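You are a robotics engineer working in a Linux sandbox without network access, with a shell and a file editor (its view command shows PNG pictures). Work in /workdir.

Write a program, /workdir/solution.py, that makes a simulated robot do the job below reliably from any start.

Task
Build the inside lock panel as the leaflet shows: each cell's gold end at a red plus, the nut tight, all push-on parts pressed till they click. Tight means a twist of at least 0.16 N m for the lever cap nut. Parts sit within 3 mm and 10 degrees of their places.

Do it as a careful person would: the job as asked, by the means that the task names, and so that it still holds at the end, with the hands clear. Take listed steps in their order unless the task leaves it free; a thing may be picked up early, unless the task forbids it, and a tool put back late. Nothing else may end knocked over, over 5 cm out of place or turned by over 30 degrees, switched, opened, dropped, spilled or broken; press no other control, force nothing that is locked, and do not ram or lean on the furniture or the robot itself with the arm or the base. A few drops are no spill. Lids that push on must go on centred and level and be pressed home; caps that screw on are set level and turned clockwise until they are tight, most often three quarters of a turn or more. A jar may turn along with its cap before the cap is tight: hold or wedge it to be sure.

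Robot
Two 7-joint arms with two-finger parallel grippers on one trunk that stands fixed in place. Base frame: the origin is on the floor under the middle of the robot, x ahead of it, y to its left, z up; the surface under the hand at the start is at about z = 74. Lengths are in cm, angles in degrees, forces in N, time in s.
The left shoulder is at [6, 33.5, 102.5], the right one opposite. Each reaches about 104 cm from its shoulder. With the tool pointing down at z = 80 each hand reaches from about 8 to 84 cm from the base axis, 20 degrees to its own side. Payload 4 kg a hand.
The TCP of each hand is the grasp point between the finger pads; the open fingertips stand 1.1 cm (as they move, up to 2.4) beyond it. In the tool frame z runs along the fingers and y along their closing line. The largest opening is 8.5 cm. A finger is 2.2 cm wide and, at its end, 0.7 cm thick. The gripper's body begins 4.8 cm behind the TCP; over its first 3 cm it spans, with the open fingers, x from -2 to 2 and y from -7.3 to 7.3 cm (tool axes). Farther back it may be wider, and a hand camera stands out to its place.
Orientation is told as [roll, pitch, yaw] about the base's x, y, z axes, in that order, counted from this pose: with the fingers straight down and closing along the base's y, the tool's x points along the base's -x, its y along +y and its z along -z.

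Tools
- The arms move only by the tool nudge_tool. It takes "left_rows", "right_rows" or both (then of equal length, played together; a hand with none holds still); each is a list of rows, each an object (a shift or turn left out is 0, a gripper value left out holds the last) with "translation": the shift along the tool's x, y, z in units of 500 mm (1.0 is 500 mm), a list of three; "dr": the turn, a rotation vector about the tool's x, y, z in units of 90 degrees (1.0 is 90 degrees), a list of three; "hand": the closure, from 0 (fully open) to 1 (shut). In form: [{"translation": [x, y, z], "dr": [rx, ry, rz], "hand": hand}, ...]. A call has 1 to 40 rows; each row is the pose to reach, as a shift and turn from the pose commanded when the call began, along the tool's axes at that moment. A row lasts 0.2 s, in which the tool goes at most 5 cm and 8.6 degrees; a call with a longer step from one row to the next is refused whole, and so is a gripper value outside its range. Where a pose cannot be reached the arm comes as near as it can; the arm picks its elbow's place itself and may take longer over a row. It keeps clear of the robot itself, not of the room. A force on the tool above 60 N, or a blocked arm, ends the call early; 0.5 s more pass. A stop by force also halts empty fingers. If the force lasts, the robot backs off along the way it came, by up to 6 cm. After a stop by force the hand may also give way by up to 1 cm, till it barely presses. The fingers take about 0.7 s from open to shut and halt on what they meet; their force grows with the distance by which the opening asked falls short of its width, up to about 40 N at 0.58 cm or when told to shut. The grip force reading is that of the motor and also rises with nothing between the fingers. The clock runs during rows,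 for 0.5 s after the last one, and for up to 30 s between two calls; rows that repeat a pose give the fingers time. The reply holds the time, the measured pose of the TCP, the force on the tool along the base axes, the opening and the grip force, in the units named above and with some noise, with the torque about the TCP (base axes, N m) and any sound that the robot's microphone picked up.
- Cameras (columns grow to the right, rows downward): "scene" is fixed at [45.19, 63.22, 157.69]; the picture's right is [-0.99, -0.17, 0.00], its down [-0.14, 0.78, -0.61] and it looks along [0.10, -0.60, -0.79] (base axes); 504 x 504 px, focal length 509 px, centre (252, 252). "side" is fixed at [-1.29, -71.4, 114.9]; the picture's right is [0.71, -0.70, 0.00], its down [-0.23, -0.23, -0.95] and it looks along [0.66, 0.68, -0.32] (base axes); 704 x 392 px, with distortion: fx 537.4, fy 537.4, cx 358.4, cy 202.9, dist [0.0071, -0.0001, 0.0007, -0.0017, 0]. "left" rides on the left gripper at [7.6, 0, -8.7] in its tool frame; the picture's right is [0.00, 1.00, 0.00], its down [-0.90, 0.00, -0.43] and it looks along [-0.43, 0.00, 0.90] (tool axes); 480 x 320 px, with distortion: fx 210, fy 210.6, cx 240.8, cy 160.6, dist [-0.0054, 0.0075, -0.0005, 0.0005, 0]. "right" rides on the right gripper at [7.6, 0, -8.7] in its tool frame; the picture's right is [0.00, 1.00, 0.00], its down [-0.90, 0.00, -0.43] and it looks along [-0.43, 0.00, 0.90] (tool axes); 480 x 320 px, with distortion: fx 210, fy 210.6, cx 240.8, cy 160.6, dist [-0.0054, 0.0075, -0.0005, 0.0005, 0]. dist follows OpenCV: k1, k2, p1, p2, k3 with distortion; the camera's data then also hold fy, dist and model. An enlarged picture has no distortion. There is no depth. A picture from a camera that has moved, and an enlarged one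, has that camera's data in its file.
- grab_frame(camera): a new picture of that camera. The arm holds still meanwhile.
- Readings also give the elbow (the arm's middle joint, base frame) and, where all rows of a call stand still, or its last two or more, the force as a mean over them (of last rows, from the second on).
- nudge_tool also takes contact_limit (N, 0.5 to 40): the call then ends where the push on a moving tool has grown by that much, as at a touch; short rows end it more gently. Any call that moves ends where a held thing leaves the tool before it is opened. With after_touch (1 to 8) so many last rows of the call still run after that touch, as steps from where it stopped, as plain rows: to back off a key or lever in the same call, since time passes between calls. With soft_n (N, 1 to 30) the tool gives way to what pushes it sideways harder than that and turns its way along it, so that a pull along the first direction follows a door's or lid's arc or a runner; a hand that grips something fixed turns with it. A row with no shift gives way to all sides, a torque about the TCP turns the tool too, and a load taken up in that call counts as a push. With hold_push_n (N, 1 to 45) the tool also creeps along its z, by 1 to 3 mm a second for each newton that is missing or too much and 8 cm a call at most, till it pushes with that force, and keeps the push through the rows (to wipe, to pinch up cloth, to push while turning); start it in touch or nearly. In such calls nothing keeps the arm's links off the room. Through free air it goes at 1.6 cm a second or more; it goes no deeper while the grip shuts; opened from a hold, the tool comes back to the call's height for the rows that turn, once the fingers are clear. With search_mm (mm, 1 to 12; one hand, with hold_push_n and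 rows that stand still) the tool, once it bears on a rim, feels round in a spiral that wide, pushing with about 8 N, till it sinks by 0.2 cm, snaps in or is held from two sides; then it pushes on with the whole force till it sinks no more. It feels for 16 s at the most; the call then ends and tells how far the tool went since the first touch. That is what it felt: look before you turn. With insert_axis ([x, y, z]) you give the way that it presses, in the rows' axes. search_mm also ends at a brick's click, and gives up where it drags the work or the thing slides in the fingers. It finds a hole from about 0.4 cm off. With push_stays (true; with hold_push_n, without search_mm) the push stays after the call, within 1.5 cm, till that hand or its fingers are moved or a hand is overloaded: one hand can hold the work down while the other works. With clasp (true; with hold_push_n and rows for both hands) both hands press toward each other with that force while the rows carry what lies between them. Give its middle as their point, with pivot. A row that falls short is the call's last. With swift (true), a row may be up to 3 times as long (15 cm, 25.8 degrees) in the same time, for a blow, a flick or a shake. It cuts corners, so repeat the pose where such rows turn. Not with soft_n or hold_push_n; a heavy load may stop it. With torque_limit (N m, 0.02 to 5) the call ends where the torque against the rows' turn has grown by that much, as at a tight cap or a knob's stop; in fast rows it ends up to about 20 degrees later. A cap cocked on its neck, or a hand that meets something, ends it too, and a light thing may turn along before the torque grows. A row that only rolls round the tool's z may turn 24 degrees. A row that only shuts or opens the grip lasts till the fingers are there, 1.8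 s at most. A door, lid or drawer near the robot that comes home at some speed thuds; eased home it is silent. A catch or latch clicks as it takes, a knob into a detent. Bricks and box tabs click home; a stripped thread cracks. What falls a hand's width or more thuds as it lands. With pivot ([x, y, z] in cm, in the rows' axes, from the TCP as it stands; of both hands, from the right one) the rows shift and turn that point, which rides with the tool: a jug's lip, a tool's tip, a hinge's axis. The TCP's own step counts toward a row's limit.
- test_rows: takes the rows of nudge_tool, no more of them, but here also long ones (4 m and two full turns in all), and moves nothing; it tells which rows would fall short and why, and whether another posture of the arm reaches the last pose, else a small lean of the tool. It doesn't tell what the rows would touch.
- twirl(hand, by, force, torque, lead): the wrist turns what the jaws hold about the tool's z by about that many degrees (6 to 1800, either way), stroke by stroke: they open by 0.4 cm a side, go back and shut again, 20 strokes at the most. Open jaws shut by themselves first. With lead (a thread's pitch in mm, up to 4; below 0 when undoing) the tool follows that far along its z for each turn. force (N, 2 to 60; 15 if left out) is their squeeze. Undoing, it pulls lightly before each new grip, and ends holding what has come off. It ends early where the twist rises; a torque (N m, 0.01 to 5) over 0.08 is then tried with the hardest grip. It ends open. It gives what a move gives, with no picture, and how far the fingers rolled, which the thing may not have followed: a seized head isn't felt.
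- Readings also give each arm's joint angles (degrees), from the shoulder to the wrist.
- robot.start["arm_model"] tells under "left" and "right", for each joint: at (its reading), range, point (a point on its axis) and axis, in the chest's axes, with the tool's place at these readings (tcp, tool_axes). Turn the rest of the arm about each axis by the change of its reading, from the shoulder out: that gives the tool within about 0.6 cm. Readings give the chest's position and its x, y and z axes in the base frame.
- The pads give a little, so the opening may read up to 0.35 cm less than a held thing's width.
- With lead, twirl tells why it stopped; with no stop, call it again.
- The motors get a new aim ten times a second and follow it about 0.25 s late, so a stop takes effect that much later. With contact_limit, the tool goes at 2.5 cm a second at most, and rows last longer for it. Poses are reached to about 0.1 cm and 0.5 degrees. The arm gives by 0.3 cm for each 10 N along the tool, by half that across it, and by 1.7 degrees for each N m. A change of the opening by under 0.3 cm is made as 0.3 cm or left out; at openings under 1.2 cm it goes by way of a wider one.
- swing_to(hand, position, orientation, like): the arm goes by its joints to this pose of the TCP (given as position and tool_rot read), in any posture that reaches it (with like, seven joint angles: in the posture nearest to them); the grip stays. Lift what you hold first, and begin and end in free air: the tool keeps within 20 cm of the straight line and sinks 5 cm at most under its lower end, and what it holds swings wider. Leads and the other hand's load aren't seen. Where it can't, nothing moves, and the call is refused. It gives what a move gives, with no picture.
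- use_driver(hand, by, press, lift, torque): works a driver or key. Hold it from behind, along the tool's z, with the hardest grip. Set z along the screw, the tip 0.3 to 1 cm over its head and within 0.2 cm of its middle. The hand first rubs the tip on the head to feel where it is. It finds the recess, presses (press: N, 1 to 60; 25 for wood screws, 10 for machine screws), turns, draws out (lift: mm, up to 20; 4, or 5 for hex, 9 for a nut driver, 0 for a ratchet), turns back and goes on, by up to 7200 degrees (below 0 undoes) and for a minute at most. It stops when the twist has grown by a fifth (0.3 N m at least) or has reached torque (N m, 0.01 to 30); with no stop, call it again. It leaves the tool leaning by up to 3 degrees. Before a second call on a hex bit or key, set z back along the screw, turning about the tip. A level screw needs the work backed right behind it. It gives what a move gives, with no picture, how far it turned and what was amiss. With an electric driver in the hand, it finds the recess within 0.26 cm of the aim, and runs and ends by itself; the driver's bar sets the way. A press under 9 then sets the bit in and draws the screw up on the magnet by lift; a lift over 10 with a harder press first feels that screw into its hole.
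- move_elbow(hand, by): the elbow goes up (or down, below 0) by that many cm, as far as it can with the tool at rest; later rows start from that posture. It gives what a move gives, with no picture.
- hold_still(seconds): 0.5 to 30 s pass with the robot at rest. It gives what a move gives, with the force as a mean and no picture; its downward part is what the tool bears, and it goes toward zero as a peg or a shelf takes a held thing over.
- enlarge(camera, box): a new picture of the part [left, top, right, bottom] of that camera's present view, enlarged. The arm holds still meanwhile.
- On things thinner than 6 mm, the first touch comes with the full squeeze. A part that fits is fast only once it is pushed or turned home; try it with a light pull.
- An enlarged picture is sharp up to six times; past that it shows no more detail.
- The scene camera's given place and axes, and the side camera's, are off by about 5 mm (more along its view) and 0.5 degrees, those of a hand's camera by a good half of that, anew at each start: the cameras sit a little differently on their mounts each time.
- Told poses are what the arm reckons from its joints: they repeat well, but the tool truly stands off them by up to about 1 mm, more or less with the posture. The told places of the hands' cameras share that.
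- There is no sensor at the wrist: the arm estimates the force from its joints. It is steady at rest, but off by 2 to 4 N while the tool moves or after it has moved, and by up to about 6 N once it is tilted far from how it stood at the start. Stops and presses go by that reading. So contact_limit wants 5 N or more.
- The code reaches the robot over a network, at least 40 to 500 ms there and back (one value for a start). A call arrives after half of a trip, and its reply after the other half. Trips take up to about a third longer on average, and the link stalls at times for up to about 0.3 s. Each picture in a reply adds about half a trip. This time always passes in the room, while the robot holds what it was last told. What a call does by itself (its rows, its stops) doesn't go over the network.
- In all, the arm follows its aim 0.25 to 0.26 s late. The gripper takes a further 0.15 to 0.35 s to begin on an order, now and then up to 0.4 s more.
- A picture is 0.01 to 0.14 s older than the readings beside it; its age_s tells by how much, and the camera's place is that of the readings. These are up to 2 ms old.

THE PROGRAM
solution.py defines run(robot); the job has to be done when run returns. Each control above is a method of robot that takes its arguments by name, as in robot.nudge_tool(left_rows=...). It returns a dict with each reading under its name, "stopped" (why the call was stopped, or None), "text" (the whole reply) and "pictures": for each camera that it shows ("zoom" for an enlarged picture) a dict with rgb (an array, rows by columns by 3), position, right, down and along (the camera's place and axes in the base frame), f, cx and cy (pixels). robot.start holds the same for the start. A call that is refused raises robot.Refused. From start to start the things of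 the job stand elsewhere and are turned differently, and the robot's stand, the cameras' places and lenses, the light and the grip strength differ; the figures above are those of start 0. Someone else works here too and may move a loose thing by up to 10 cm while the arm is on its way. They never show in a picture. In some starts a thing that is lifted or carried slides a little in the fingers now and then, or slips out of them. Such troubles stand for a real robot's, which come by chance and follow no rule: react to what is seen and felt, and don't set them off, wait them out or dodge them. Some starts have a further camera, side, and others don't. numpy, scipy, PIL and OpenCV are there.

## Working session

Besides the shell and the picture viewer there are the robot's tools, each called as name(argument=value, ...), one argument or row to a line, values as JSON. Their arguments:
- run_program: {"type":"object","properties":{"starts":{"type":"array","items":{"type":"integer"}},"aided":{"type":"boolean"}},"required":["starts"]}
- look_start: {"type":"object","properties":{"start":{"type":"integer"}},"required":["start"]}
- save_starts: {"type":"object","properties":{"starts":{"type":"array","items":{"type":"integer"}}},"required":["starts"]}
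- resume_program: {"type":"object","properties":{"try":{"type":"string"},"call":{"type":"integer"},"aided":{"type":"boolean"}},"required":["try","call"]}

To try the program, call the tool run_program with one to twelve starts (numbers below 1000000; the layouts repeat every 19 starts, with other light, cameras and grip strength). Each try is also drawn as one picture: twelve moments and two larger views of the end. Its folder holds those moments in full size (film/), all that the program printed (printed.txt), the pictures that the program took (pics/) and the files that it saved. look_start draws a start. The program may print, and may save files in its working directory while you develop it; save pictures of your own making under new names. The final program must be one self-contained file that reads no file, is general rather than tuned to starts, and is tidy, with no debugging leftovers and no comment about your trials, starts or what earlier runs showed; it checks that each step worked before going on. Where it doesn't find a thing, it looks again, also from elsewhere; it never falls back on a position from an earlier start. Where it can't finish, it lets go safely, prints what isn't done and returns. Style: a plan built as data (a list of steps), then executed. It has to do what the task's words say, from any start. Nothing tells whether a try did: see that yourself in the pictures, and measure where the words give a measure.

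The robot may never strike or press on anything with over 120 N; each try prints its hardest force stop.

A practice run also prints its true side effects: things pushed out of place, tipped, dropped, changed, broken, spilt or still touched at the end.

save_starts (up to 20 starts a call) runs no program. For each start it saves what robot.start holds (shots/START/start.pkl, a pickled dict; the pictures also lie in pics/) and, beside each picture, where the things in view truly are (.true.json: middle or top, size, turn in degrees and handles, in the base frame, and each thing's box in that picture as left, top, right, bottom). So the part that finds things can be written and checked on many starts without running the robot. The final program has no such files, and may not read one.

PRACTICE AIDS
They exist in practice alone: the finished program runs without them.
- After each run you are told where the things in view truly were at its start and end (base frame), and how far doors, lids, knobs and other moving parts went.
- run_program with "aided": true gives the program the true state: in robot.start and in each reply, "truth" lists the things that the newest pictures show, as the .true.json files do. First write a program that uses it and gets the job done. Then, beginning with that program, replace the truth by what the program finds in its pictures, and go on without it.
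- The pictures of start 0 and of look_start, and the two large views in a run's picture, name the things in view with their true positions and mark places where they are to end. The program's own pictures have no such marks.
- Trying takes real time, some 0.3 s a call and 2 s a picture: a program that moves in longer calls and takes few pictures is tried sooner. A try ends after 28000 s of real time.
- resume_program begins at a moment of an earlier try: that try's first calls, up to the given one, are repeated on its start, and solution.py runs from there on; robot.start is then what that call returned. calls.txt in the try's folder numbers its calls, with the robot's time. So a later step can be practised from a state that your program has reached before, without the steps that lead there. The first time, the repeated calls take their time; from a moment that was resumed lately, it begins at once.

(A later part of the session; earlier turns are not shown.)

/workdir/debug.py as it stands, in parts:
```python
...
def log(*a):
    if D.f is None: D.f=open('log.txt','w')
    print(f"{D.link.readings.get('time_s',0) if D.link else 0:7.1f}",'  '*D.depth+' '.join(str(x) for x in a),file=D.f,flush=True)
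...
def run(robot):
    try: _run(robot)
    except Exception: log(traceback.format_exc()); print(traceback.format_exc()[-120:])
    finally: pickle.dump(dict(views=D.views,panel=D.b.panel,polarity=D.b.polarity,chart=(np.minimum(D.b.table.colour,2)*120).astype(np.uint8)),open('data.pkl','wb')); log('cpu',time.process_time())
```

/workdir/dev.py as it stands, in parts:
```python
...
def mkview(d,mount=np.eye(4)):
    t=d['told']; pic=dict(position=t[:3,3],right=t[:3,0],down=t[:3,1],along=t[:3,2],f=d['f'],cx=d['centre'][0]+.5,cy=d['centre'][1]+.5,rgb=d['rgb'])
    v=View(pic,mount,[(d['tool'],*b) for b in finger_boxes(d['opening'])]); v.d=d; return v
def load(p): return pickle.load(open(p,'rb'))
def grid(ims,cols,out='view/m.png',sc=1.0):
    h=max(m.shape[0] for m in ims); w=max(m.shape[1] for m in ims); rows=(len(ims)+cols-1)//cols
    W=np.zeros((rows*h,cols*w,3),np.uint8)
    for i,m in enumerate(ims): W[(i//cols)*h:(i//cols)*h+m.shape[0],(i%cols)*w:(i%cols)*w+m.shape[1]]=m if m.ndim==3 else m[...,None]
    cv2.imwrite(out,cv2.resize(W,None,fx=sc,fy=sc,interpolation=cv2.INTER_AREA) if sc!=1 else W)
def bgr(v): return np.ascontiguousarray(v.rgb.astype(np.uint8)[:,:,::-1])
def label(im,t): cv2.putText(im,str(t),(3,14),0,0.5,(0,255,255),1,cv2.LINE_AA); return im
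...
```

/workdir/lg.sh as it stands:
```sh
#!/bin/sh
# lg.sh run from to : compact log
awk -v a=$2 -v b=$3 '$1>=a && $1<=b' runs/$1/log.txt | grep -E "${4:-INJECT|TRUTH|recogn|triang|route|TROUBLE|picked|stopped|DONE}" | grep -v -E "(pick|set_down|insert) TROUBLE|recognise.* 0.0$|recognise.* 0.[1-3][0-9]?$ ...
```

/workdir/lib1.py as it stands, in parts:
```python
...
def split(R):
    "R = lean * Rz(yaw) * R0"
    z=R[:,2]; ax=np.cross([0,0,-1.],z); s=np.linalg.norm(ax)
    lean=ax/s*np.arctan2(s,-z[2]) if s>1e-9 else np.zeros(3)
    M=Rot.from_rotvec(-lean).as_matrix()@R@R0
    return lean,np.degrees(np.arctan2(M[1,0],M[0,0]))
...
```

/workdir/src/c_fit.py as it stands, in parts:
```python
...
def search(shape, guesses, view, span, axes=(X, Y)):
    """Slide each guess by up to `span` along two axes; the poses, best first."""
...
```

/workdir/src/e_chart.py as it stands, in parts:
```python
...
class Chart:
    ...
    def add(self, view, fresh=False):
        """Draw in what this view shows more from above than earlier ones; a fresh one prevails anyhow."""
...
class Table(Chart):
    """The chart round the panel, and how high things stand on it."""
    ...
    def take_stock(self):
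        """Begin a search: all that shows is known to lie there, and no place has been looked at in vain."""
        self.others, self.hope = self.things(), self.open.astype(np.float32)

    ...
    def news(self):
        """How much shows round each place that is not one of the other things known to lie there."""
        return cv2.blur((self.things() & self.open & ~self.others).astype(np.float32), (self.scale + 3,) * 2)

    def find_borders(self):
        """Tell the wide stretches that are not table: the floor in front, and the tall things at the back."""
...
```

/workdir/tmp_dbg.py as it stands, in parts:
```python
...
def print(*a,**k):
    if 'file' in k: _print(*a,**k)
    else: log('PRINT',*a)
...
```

run_program(
  starts=[10,11,12],
  aided=true,
)

```text
start 10: the program ran to its end; ended at 3790 s after 1888 calls; force stops 0; side effects: none; picture: runs/039_start10/film.png
truly, at the start (base frame, cm): large trim ring middle [41.3, -9.8, 74.4], turned 19.0 degrees; medium trim ring middle [48.9, 15.5, 74.4], turned 78.0 degrees; small trim ring middle [46.6, 29.8, 74.4], turned 151.0 degrees; paddle lever middle [60.4, 16.4, 75.2], turned 4.0 degrees; battery cell middle [40.9, -27.7, 74.7], turned -83.0 degrees; battery cell middle [34.7, -36.9, 74.7], turned 136.0 degrees; battery cell middle [42.9, -41.7, 75.3], turned 169.0 degrees; battery cell middle [48.6, -36.3, 74.7], turned 80.0 degrees; lever cap nut middle [63.7, -6.9, 74.7], turned 150.0 degrees; turn piece middle [65.2, 26.4, 75.0], turned 7.0 degrees; privacy button middle [40.7, 22.8, 74.8], turned -95.0 degrees; lamp lens middle [43.9, -0.5, 74.6], turned -99.0 degrees; radio module middle [37.8, -22.2, 74.5], turned 88.0 degrees; cell bay cover middle [60.4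, -40.5, 74.6], turned -32.0 degrees; inside panel shell middle [54.0, -10.0, 78.1], turned -90.0 degrees; cell rest middle [42.5, -42.0, 74.5], turned -90.0 degrees
truly, at the end (base frame, cm): large trim ring middle [54.0, -8.8, 77.9], turned -149.0 degrees; medium trim ring middle [54.0, -3.2, 77.9], turned -7.0 degrees; small trim ring middle [54.1, 1.6, 77.9], turned -11.0 degrees; paddle lever middle [49.7, -8.7, 79.5], turned -91.0 degrees; battery cell middle [54.0, -21.0, 76.6], turned -90.0 degrees; battery cell middle [54.0, -19.2, 76.6], turned -90.0 degrees; battery cell middle [54.0, -22.8, 76.6], turned -90.0 degrees; battery cell middle [54.0, -24.6, 76.6], turned 90.0 degrees; lever cap nut middle [54.0, -8.8, 81.4], turned -55.0 degrees; turn piece middle [69.9, -11.1, 74.9], turned -39.0 degrees; privacy button middle [54.1, 1.6, 79.1], turned -130.0 degrees; lamp lens middle [54.1, 5.1, 78.2], turned 65.0 degrees; radio module middle [54.0, -15.8, 76.7], turned 91.0 degrees; cell bay cover middle [53.9, -19.6, 77.9], turned 90.0 degrees; cell rest middle [42.5, -42.0, 74.5], turned -90.0 degrees

start 11: the program ran to its end; ended at 3772 s after 1956 calls; force stops 0; side effects: none; picture: runs/039_start11/film.png
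truly, at the start (base frame, cm): large trim ring middle [51.1, 38.4, 74.4], turned 72.0 degrees; medium trim ring middle [42.4, 27.8, 74.4], turned 16.0 degrees; small trim ring middle [52.6, 14.3, 74.4], turned -45.0 degrees; paddle lever middle [68.0, 20.3, 75.2], turned 18.0 degrees; battery cell middle [44.8, -27.7, 74.7], turned -172.0 degrees; battery cell middle [40.3, -35.9, 74.7], turned 71.0 degrees; battery cell middle [40.1, -45.2, 74.7], turned -63.0 degrees; battery cell middle [46.5, -56.5, 74.7], turned -90.0 degrees; lever cap nut middle [70.4, 11.0, 74.7], turned -1.0 degrees; turn piece middle [48.8, -14.1, 75.0], turned -128.0 degrees; privacy button middle [44.6, 18.1, 74.8], turned 90.0 degrees; lamp lens middle [42.3, -15.5, 74.6], turned -11.0 degrees; radio module middle [47.2, -21.2, 74.5], turned -133.0 degrees; cell bay cover middle [69.7, -27.0, 74.6], turned -97.0 degrees; cell rest middle [47.5, -42.0, 74.5], turned -90.0 degrees; inside panel shell middle [59.0, -10.0, 78.1], turned -90.0 degrees
truly, at the end (base frame, cm): large trim ring middle [65.8, -3.6, 74.9], turned 129.0 degrees; medium trim ring middle [59.1, -3.1, 77.9], turned -47.0 degrees; small trim ring middle [59.1, 1.7, 77.9], turned -34.0 degrees; paddle lever middle [67.2, 8.2, 75.4], turned 91.0 degrees; battery cell middle [59.0, -19.1, 76.6], turned -90.0 degrees; battery cell middle [59.0, -20.9, 76.6], turned -90.0 degrees; battery cell middle [59.0, -22.7, 76.6], turned -90.0 degrees; battery cell middle [59.0, -24.5, 76.6], turned 89.0 degrees; lever cap nut middle [59.0, -8.7, 81.4], turned 174.0 degrees; turn piece middle [59.1, -3.1, 79.4], turned -91.0 degrees; privacy button middle [59.1, 1.7, 79.1], turned -69.0 degrees; lamp lens middle [15.0,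 16.5, 5.3], turned 50.0 degrees; radio module middle [59.0, -15.7, 76.7], turned 88.0 degrees; cell bay cover middle [58.9, -19.5, 77.9], turned -90.0 degrees; cell rest middle [47.5, -42.0, 74.5], turned -90.0 degrees

start 12: the program ran to its end; ended at 4539 s after 2397 calls; force stops 0; side effects: none; picture: runs/039_start12/film.png
truly, at the start (base frame, cm): large trim ring middle [43.9, 32.6, 74.4], turned -78.0 degrees; medium trim ring middle [42.7, 39.8, 74.4], turned 114.0 degrees; small trim ring middle [42.2, 21.4, 74.4], turned -121.0 degrees; paddle lever middle [72.0, 28.0, 75.2], turned 165.0 degrees; battery cell middle [46.8, -19.6, 74.7], turned 43.0 degrees; battery cell middle [55.9, -24.9, 74.7], turned 85.0 degrees; battery cell middle [51.4, -39.5, 75.3], turned -99.0 degrees; battery cell middle [42.6, -36.9, 74.7], turned -153.0 degrees; lever cap nut middle [53.2, 31.4, 74.7], turned 121.0 degrees; turn piece middle [70.8, 3.9, 75.0], turned 164.0 degrees; privacy button middle [67.5, -2.5, 74.8], turned -105.0 degrees; lamp lens middle [38.5, 3.7, 74.6], turned 164.0 degrees; radio module middle [71.7, -12.6, 74.5], turned 109.0 degrees; cell bay cover middle [71.0, -28.4, 74.6], turned -61.0 degrees; cell rest middle [51.8, -37.2, 74.5], turned -99.0 degrees; inside panel shell middle [59.0, -5.0, 78.1], turned -90.0 degrees
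truly, at the end (base frame, cm): large trim ring middle [59.1, -3.8, 77.9], turned 19.0 degrees; medium trim ring middle [53.9, 31.2, 75.5], turned 74.0 degrees; small trim ring middle [59.0, 6.5, 77.9], turned -117.0 degrees; paddle lever middle [54.7, -3.9, 79.4], turned 90.0 degrees; battery cell middle [59.2, -19.6, 76.6], turned 90.0 degrees; battery cell middle [59.1, -16.1, 76.6], turned -90.0 degrees; battery cell middle [59.2, -17.9, 76.6], turned -90.0 degrees; battery cell middle [59.1, -14.2, 76.6], turned -89.0 degrees; lever cap nut middle [54.1, 31.8, 74.7], turned 127.0 degrees; turn piece middle [59.0, 1.7, 79.4], turned 91.0 degrees; privacy button middle [59.0, 6.5, 79.1], turned -155.0 degrees; lamp lens middle [59.0, 10.0, 78.2], turned -84.0 degrees; radio module middle [59.0, -10.9, 76.7], turned -90.0 degrees; cell bay cover middle [59.0, -14.7, 77.9], turned -90.0 degrees; cell rest middle [51.8, -37.2, 74.5], turned -99.0 degrees
```

```bash
cd /workdir; ./py inj.py 039 all
```

```text
== 039_start10
  radio 256.9 (-13.2 18.8 0.6) t90 x p again
  radio 309.3 (-15.3 9.3 0.6) t90 x p p p DONE
    507.6 PRINT Trouble: the cell is not where it was seen.
  cell 540.8 N+ p (-2.1 -20.2 3.8) t40 p DONE
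  cell 803.1 N- x p (-11.9 6.1 3.8) t121 p DONE
  cell cover 1104.5 (5.9 -25.7 0.7) t0 x p again
  cell cover 1137.2 (5.8 -25.0 0.7) t0 x p DONE
  large ring 1250.2 x p (-9.2 0.7 3.5) t180 again
  large ring 1297.6 (-8.6 1.5 0.5) t0 x p DONE
  medium ring 1415.5 (-4.8 24.8 0.5) t0 x p again
  medium ring 1469.0 (-2.3 14.2 4.0) t0 x x x 8 N+ p DONE
  small ring 1695.5 x p (0.4 22.7 3.5) t180 again
  small ring 1732.8 (1.8 13.8 4.0) t180 x x x 8 N+ p DONE
  lamp 1956.4 (-10.0 8.1 0.8) t90 x p again
  lamp 2000.6 (-11.3 19.9 0.8) t90 x p x p DONE
  privacy 2191.6 (-8.0 26.3 0.9) t0 x p again
  privacy 2235.0 (-6.7 18.6 1.3) t157 x p x p x p x p DONE
  turn 2547.6 (13.6 18.7 1.1) t180 x p p x p again
  turn 2698.7 (15.9 -1.1 1.0) t122 x !hand x !hand x !hand x !hand x !hand x !hand x !hand GAVE
  paddle 2828.3 (-1.5 9.4 4.1) t17 x x x x x x x x N+ p again
  paddle 2999.5 (-1.6 4.9 4.1) t17 x x x 8 N+ p DONE
  lever nut 3244.5 (10.0 0.9 0.8) t180 x p again
  lever nut 3301.4 (10.0 -3.6 0.8) t180 x p p !stopped x p x p x p DONE
== 039_start11
  radio 210.6 (-7.1 -10.3 0.5) t90 x p p !stopped x p p again
  radio 419.9 (-7.1 0.8 1.4) t0 x p p x p p DONE
    706.8 PRINT Trouble: the right hand was stopped on its way: stopped (right hand): the held thing left the tool; the commanded pose is now the measured
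    740.8 PRINT Trouble: the cell has slipped from the fingers.
  cell 784.8 N- x p (-3.5 -23.2 3.7) t11 DONE
    958.3 PRINT Trouble: the cell has slipped from the fingers.
  cell 994.5 N+ p (-6.2 -17.5 4.3) t156 !stopped N- x p p DONE
  cell cover 1348.7 (5.5 -26.6 0.6) t0 x p again
  cell cover 1385.0 (4.9 -23.2 0.6) t0 x p p DONE
  large ring 1530.2 (1.3 35.0 0.4) t0 x p again
  large ring 1566.5 (4.5 7.6 2.9) t56 x x x 8 !hand x x !hand x x x 8 !found x x x 8 GAVE
  medium ring 1970.0 (0.0 11.4 3.9) t0 x x x 8 N+ p DONE
  small ring 2188.4 (-1.4 15.7 4.2) t10 x x x 8 N+ p DONE
  lamp 2392.4 (-43.9 26.4 -68.7) t90 x x x 8 N- !found x x x 8 N- GAVE
  privacy 2678.0 (-10.2 27.8 0.8) t0 x p again
  privacy 2720.4 (-8.2 26.0 0.8) t0 x p DONE
    2840.7 PRINT Trouble: the turn piece has slipped from the fingers.
  turn 2884.8 (-9.6 -3.7 1.0) t0 x p again
  turn 2923.8 (-11.2 7.6 1.0) t0 x p DONE
  paddle 3087.7 (8.3 17.8 1.4) t90 x x x 8 N- !found x x x 8 N- GAVE
  lever nut 3357.0 (10.7 9.8 1.3) t90 x x x !round x !round x p again
  lever nut 3488.3 (-0.1 20.9 0.7) t0 x p DONE
== 039_start12
  radio 290.0 (-13.7 -2.5 0.5) t90 x p p again
  radio 390.8 (13.1 2.3 1.7) t90 x p !round x p p x p p p DONE
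  cell 812.1 N+ x p (-8.5 -14.4 3.7) t15 p DONE
  cell 1063.7 N+ x p (-8.4 -14.8 3.7) t108 p DONE
  cell cover 1300.5 (5.0 -16.2 2.7) t30 x x x x x x x x N+ p again
  cell cover 1456.3 (5.4 -12.2 3.4) t24 x !where x x x 8 N+ !round x x x 6 !where x p p DONE
  large ring 1929.8 (-9.3 32.8 0.4) t0 x p again
  large ring 1968.1 (0.1 12.8 4.6) t5 x x x 8 N+ p DONE
  medium ring 2189.3 (-6.8 36.5 1.4) t38 x x x 8 N- !found x x x 8 N- GAVE
  small ring 2470.3 (-15.6 25.7 0.4) t0 x p again
  small ring 2505.4 (-7.3 18.2 0.4) t180 x p DONE
  lamp 2626.1 (-16.3 28.9 0.7) t90 x x x x x p again
  lamp 2730.4 (-17.3 6.4 0.7) t90 x p x p x p x p DONE
  privacy 3063.2 (2.0 9.5 4.7) t22 x x x x x x x x N+ p p again
  privacy 3251.7 (-8.9 -2.5 1.2) t90 x p x p DONE
  turn 3450.0 (-12.2 3.5 1.0) t0 x p again
  turn 3504.1 (-19.6 8.1 1.4) t90 x x x 5 p x p DONE
  paddle 3777.2 (4.4 22.9 1.7) t175 x !where x !where x !where x !where x !where x p again
  paddle 3979.4 (-12.9 19.5 1.2) t180 x p DONE
    4084.3 PRINT Trouble: the fingers did not close on the lever cap nut.
    4112.9 PRINT Trouble: the fingers did not get round the lever cap nut.
    4144.4 PRINT Trouble: the fingers did not close on the lever cap nut.
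    4257.6 PRINT Trouble: the lever cap nut was not found.
    4387.5 PRINT Trouble: the fingers did not close on the lever cap nut.
    4420.9 PRINT Trouble: the fingers did not close on the lever cap nut.
    4532.1 GAVE UP lever cap nut #2395
59 drops 5 given up
```

```bash
cd /workdir && grep -E "INJECT|TRUTH|recognise|triang|route|picked|DONE|heard" runs/039_start10/log.txt | awk '$1<480' | sed -E 's/ +/ /g' | cut -c1-150; ./py - <<'EOF'
from dev import *
d=load('runs/039_start10/data.pkl')
vs=[v for v in d['views'] if v['tag'] in('examine','inspect','confirm')][:24]
ims=[]
for v in vs:
    t=[t for t in v['truth'] or [] if t['name']=='radio module']
    ims.append(label(bgr(mkview(v)),f"{v['n']} {v['tag']} {t[0]['turn'] if t and 'turn' in t[0] else ''} {t[0]['tilt'] if t else ''}"))
print(t)
grid(ims,6,sc=0.5)
EOF
```

```text
 150.4 recognise radio module #63 [ -16.19 -10.77 0.5 -1.76 -126.47 126.48] 0.95
 152.8 triangulate [ -16.19 -10.77 0.5 -1.73 -126.48 126.49] 0.95
 152.8 route left w 2.8 fits False tilt 0 cost 0.34 to [ 20.35 29.42 0.5 -69.23 -69.36 69.37] last False cpu 4.5
 180.8 picked w 2.81
 209.0 route right w 3.4 fits False tilt 55 cost 1.3 to [-16.14 7.47 0. -0.01 0. 0.11] last False cpu 4.3
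 249.3 picked w 3.4
 256.9 INJECT DROP radio module [ 3.72 10.83 11.9 ]
 280.2 TRUTH [-13.21 18.82 0.61] tilt 90
 284.7 recognise radio module #114 [ -14.28 19.74 0.5 -42.2 100.47 -100.48] 0.94
 287.1 triangulate [ -14.27 19.74 0.5 -42.25 100.42 -100.43] 0.89
 287.1 route left w 3.4 fits False tilt 0 cost 0.02 to [ -16.72 8.56 0.5 -29.69 110.33 -110.34] last False cpu 4.4
 304.7 picked w 3.4
 309.3 INJECT DROP radio module [-15.86 10.9 5.96]
 319.2 TRUTH [-15.31 9.32 0.61] tilt 90
 322.8 recognise radio module #138 [ -16.08 10.42 0.5 -32.79 108.07 -108.07] 0.9
 322.8 recognise radio module on a long edge #138 [ -14.85 8.74 -0.02 -0.01 -0.01 -146.38] 0.0
 322.8 recognise radio module on a short edge #138 [-15.12 10.8 1.7 93.31 -49.85 93.31] 0.54
 325.7 triangulate [ -16.07 10.42 0.5 -32.82 108.04 -108.05] 0.9
 325.7 triangulate [-15.39 10.86 1.7 94.75 -48.39 94.75] 0.0
 325.7 route right w 2.8 fits False tilt 0 cost 0.02 to [ 1.33 -40.22 0.5 -0.13 127.22 -127.23] last False cpu 4.1
 353.6 picked w 2.81
 374.9 route right w 3.4 fits False tilt 35 cost 0.77 to [-15.93 26.09 -0. -0. 0.01 60.11] last False cpu 4.5
 395.2 picked w 3.4
 424.8 route right w 1.0 fits True tilt 0 cost 0.01 to [-0. -5.8 1.33 0. 0. 0. ] last True cpu 0.0
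 443.3 picked w 1.0
 478.0 #217 nudge r {} tip [-0.01 -5.8 4.26] F [-0.8, -1.5, 9.6] w 0.0 ['heard: snap']
[{'name': 'radio module', 'centre': [38.1, 16.0, 78.5], 'size': [1.0, 3.4, 2.8], 'yaw': 150.0, 'tilt': 0, 'foot_top_z': [77.1, 79.9]}]
```

View /workdir/view/m.png

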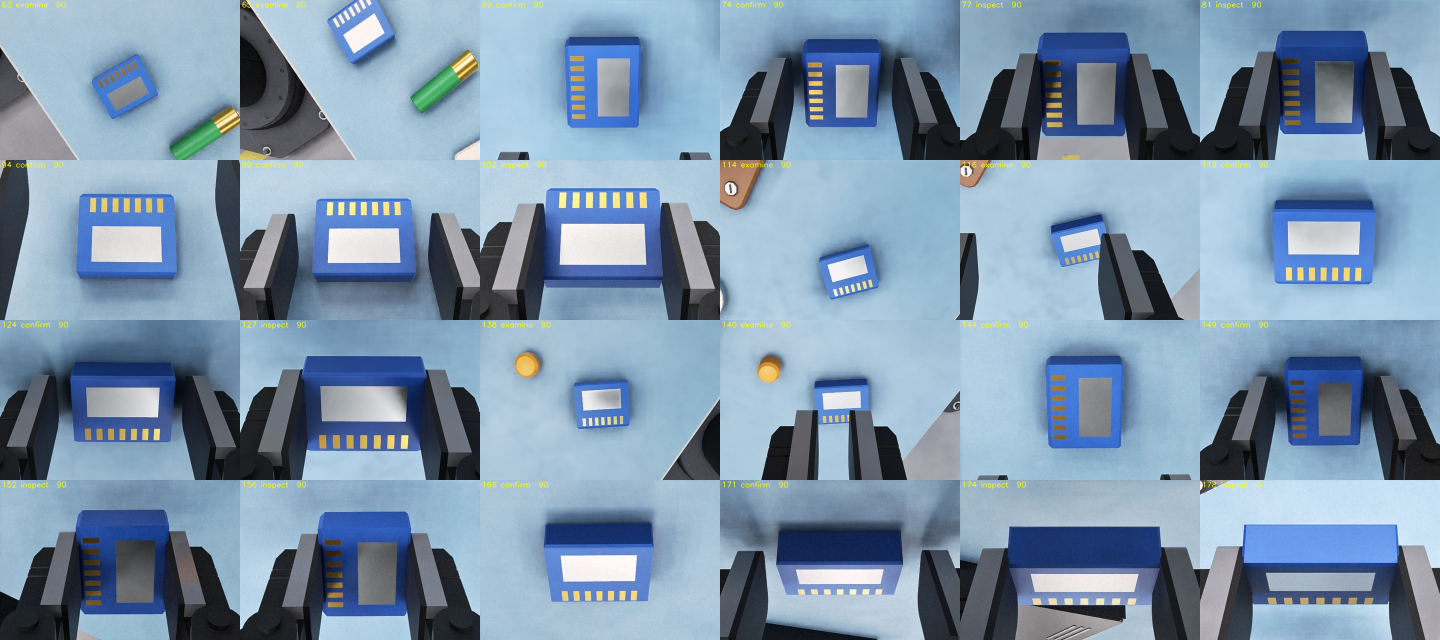

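```bash
cd /workdir && cat > tw.py <<'EOF'
# tw.py run:t0:t1[:tags] ... : pictures between two robot times (by the log's call numbers)
from dev import *
import re
ims=[]; sc=0.5
for arg in sys.argv[1:]:
    if ':' not in arg: sc=float(arg); continue
    run,a,b,*tags=arg.split(':'); d=load(f'runs/{run}/data.pkl')
    calls=[(int(l.split()[0]),float(l.split()[1])) for l in open(f'runs/{run}/calls.txt')]
    ns=[int(m[1]) for l in open(f'runs/{run}/log.txt') if float(a)<=float(l.split()[0])<=float(b) for m in [re.search(r'#(\d+)',l)] if m]
    for v in d['views']:
        if min(ns)-3<=v['n']<=max(ns)+3 and (not tags or v['tag'] in tags): ims.append(label(bgr(mkview(v)),f"{run[9:]} {v['n']} {v['tag']}"))
grid(ims[:36],4 if sc>0.55 else 6,sc=sc)
EOF
./py tw.py 039_start10:2700:2735:examine:look_round 039_start11:1570:1640:examine 039_start11:3090:3125:examine 039_start12:2192:2225:examine 039_start12:3780:3830:examine:confirm 039_start12:3980:4060:examine:confirm:inspect
```

```text
(no output)
```

View /workdir/view/m.png

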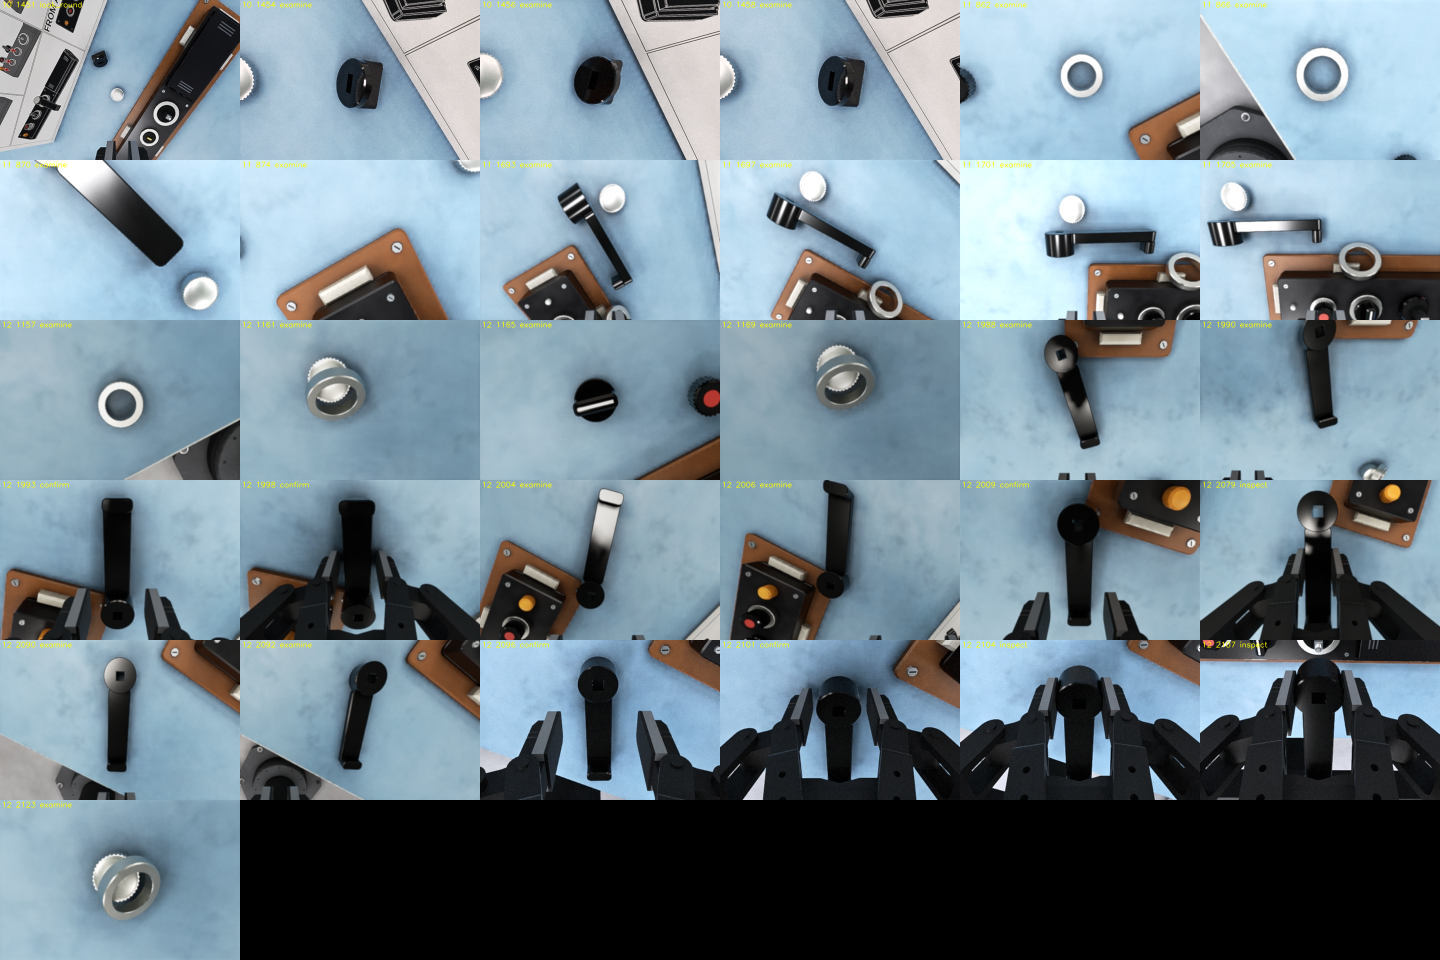

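```bash
cd /workdir && ./lg.sh 039_start11 1560 1760 | head -20; grep INJECT runs/039_start11/log.txt | grep lens; ./lg.sh 039_start12 3777 3990 'TRUTH|recogn|triang|route|confirm #' | head -24; ./py - <<'EOF'
from dev import *
import re
# real slips in the logged full runs
for f in sorted(glob.glob('runs/0[23]*/log.txt')):
    L=open(f).read().splitlines(); part=None; out=[]
    for l in L:
        m=re.search(r'FIND (.*?) #',l)
        if m: part=m[1]
        if 'held thing left' in l and ' tip ' in l:
            m=re.search(r'tip \[(.*?)\]',l); out.append(f"{part.split()[-1]}:{l.split()[2][:2]}({' '.join(f'{float(x):.0f}' for x in m[1].split())})")
    if out: print(f[5:-8],*out,end=' | ')
EOF
```

```text
 1566.5 INJECT DROP large trim ring [ 3.15 11.19 9.71]
 1576.5 TRUTH [4.51 7.6 2.88] tilt 56
 1694.2 rec large trim ring on its edge #920 [23.21 22.77 2.35] 0.64
 1696.5 tri [23.18 21.94 2.35] 0.51
 1696.5 first_leg TROUBLE no hand can take the large trim ring on its edge where it lies
 1701.0 rec large trim ring on its edge #924 [23.11 22.1 2.35] 0.52
 1707.0 rec large trim ring on its edge #928 [23.88 21.86 2.35] 0.67
 1709.4 tri [23.53 22.68 2.35] 0.69
 1709.4 first_leg TROUBLE no hand can take the large trim ring on its edge where it lies
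 2392.4     INJECT DROP lamp lens [-10.89  -0.2   11.31]
 3786.9 TRUTH [ 4.41 22.88 1.68] tilt 175
 3791.5 rec paddle lever #1988 [5.76 18.78 0.02] 0.65
 3794.1 tri [5.76 18.77 0.02] 0.63
 3794.1 route left w 2.35 tilt 0 cost 4.08 to [-0.27 39.13 0.04] last False
 3809.5 confirm #1993 [0.02 -0.22 0.] 0.5
 3816.2 confirm #1998 [0.17 -0.56 0.] 0.26
 3826.2 rec paddle lever #2004 [5.9 18.45 0.02] 0.65
 3828.8 tri [5.83 18.5 0.02] 0.51
 3828.8 route left w 2.35 tilt 0 cost 0.1 to [-9.14 19.39 0.02] last False
 3843.4 confirm #2009 [-0.09 0.36 0.] 0.47
 3849.8 confirm #2014 [0.04 0.07 0.] 0.38
 3859.7 rec paddle lever #2020 [5.81 18.73 0.02] 0.75
 3862.3 tri [5.8 18.75 0.02] 0.57
 3862.3 route left w 2.35 tilt 25 cost 0.63 to [-11.3 23.14 0.03] last False
 3874.8 confirm #2025 [0.15 -0.8 0.] 0.45
 3881.4 confirm #2030 [0.21 -1.19 0.] 0.34
 3892.3 rec paddle lever #2036 [5.91 18.46 0.02] 0.67
 3894.9 tri [5.84 18.47 0.02] 0.56
 3894.9 route left w 2.35 tilt 25 cost 0.69 to [-9.71 21.56 0.02] last False
 3909.0 confirm #2041 [-0.15 0.41 0.] 0.5
 3914.4 confirm #2045 [-0.07 0.1 0.] 0.33
 3924.2 rec paddle lever #2051 [5.79 18.7 0.02] 0.73
 3926.8 tri [5.77 18.69 0.02] 0.58
 3926.8 route left w 2.35 tilt 0 cost 3.29 to [-9.14 19.39 0.02] last False
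025_start13 module:nu(-14 -5 3) cover:nu(13 -33 6) ring:sw(-10 -3 10) button:sw(-10 4 12) | 025_start16 button:nu(12 -13 12) | 025_start9 module:sw(-15 -10 9) ring:sw(-10 4 8) | 026_start13 module:sw(10 -5 12) | 028_start18 module:sw(-12 -18 12) module:nu(-13 13 8) | 029_start18 module:sw(11 23 15) | 030_start24 cell:nu(-3 -48 8) | 030_start28 cell:nu(-11 -10 8) ring:nu(11 29 3) | 031_start29 module:nu(19 29 1) | 031_start30 button:sw(-7 20 12) | 031_start32 module:nu(0 -6 10) | 031_start35 cell:nu(-14 -3 8) ring:sw(-3 37 12) | 033_start50 button:sw(12 34 8) button:sw(-0 36 7) | 034_start45 cover:nu(-6 53 1) | 034_start50 cell:sw(-12 -3 7) | 035_start50 cover:sw(7 -16 8) | 036_start24 cell:sw(-10 -4 8) | 038_start114 cover:nu(1 -10 5) ring:sw(6 -1 12) | 038_start122 cell:sw(5 -17 8) | 039_start10 nut:sw(2 -21 13) | 039_start11 module:nu(-15 16 16) cell:sw(-3 -23 8) cell:nu(-4 -27 3) cell:nu(-19 -26 4) cell:sw(-13 13 8) piece:nu(-10 -4 4) | 
```

```bash
cd /workdir && ./py - <<'EOF'
from dev import *
ims=[]
d=load('runs/039_start11/data.pkl')
t=Table(d['panel']); vs=[mkview(v,v['mount']) for v in d['views']]
first=[v for v in vs if v.d['tag']=='survey'][:12]
for v in first: t.add(v,True)
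t.find_borders()
for v in vs:
    if v.d['tag'] in('survey','look_round') and first[-1].d['n']<v.d['n']<=850: t.add(v,True)
t.take_stock()
for v in vs:
    if v.d['tag'] in('survey','look_round') and 850<v.d['n']<=919: t.add(v,True)
im=np.clip(t.colour*150,0,255).astype(np.uint8)[:,:,::-1].copy(); im2=im.copy()
im2[~t.open]//=3; im2[t.news()>0.5]=(0,0,255)
A=np.vstack([np.rot90(im),np.rot90(im2)])
B=np.vstack([bgr(v) for v in vs if v.d['n'] in(920,922,928)])
W=np.zeros((A.shape[0],A.shape[1]+480,3),np.uint8); W[:,:A.shape[1]]=A; W[:B.shape[0],A.shape[1]:]=B
cv2.imwrite('view/m.png',cv2.resize(W,None,fx=0.85,fy=0.85,interpolation=cv2.INTER_AREA))
EOF
```

```text
(no output)
```

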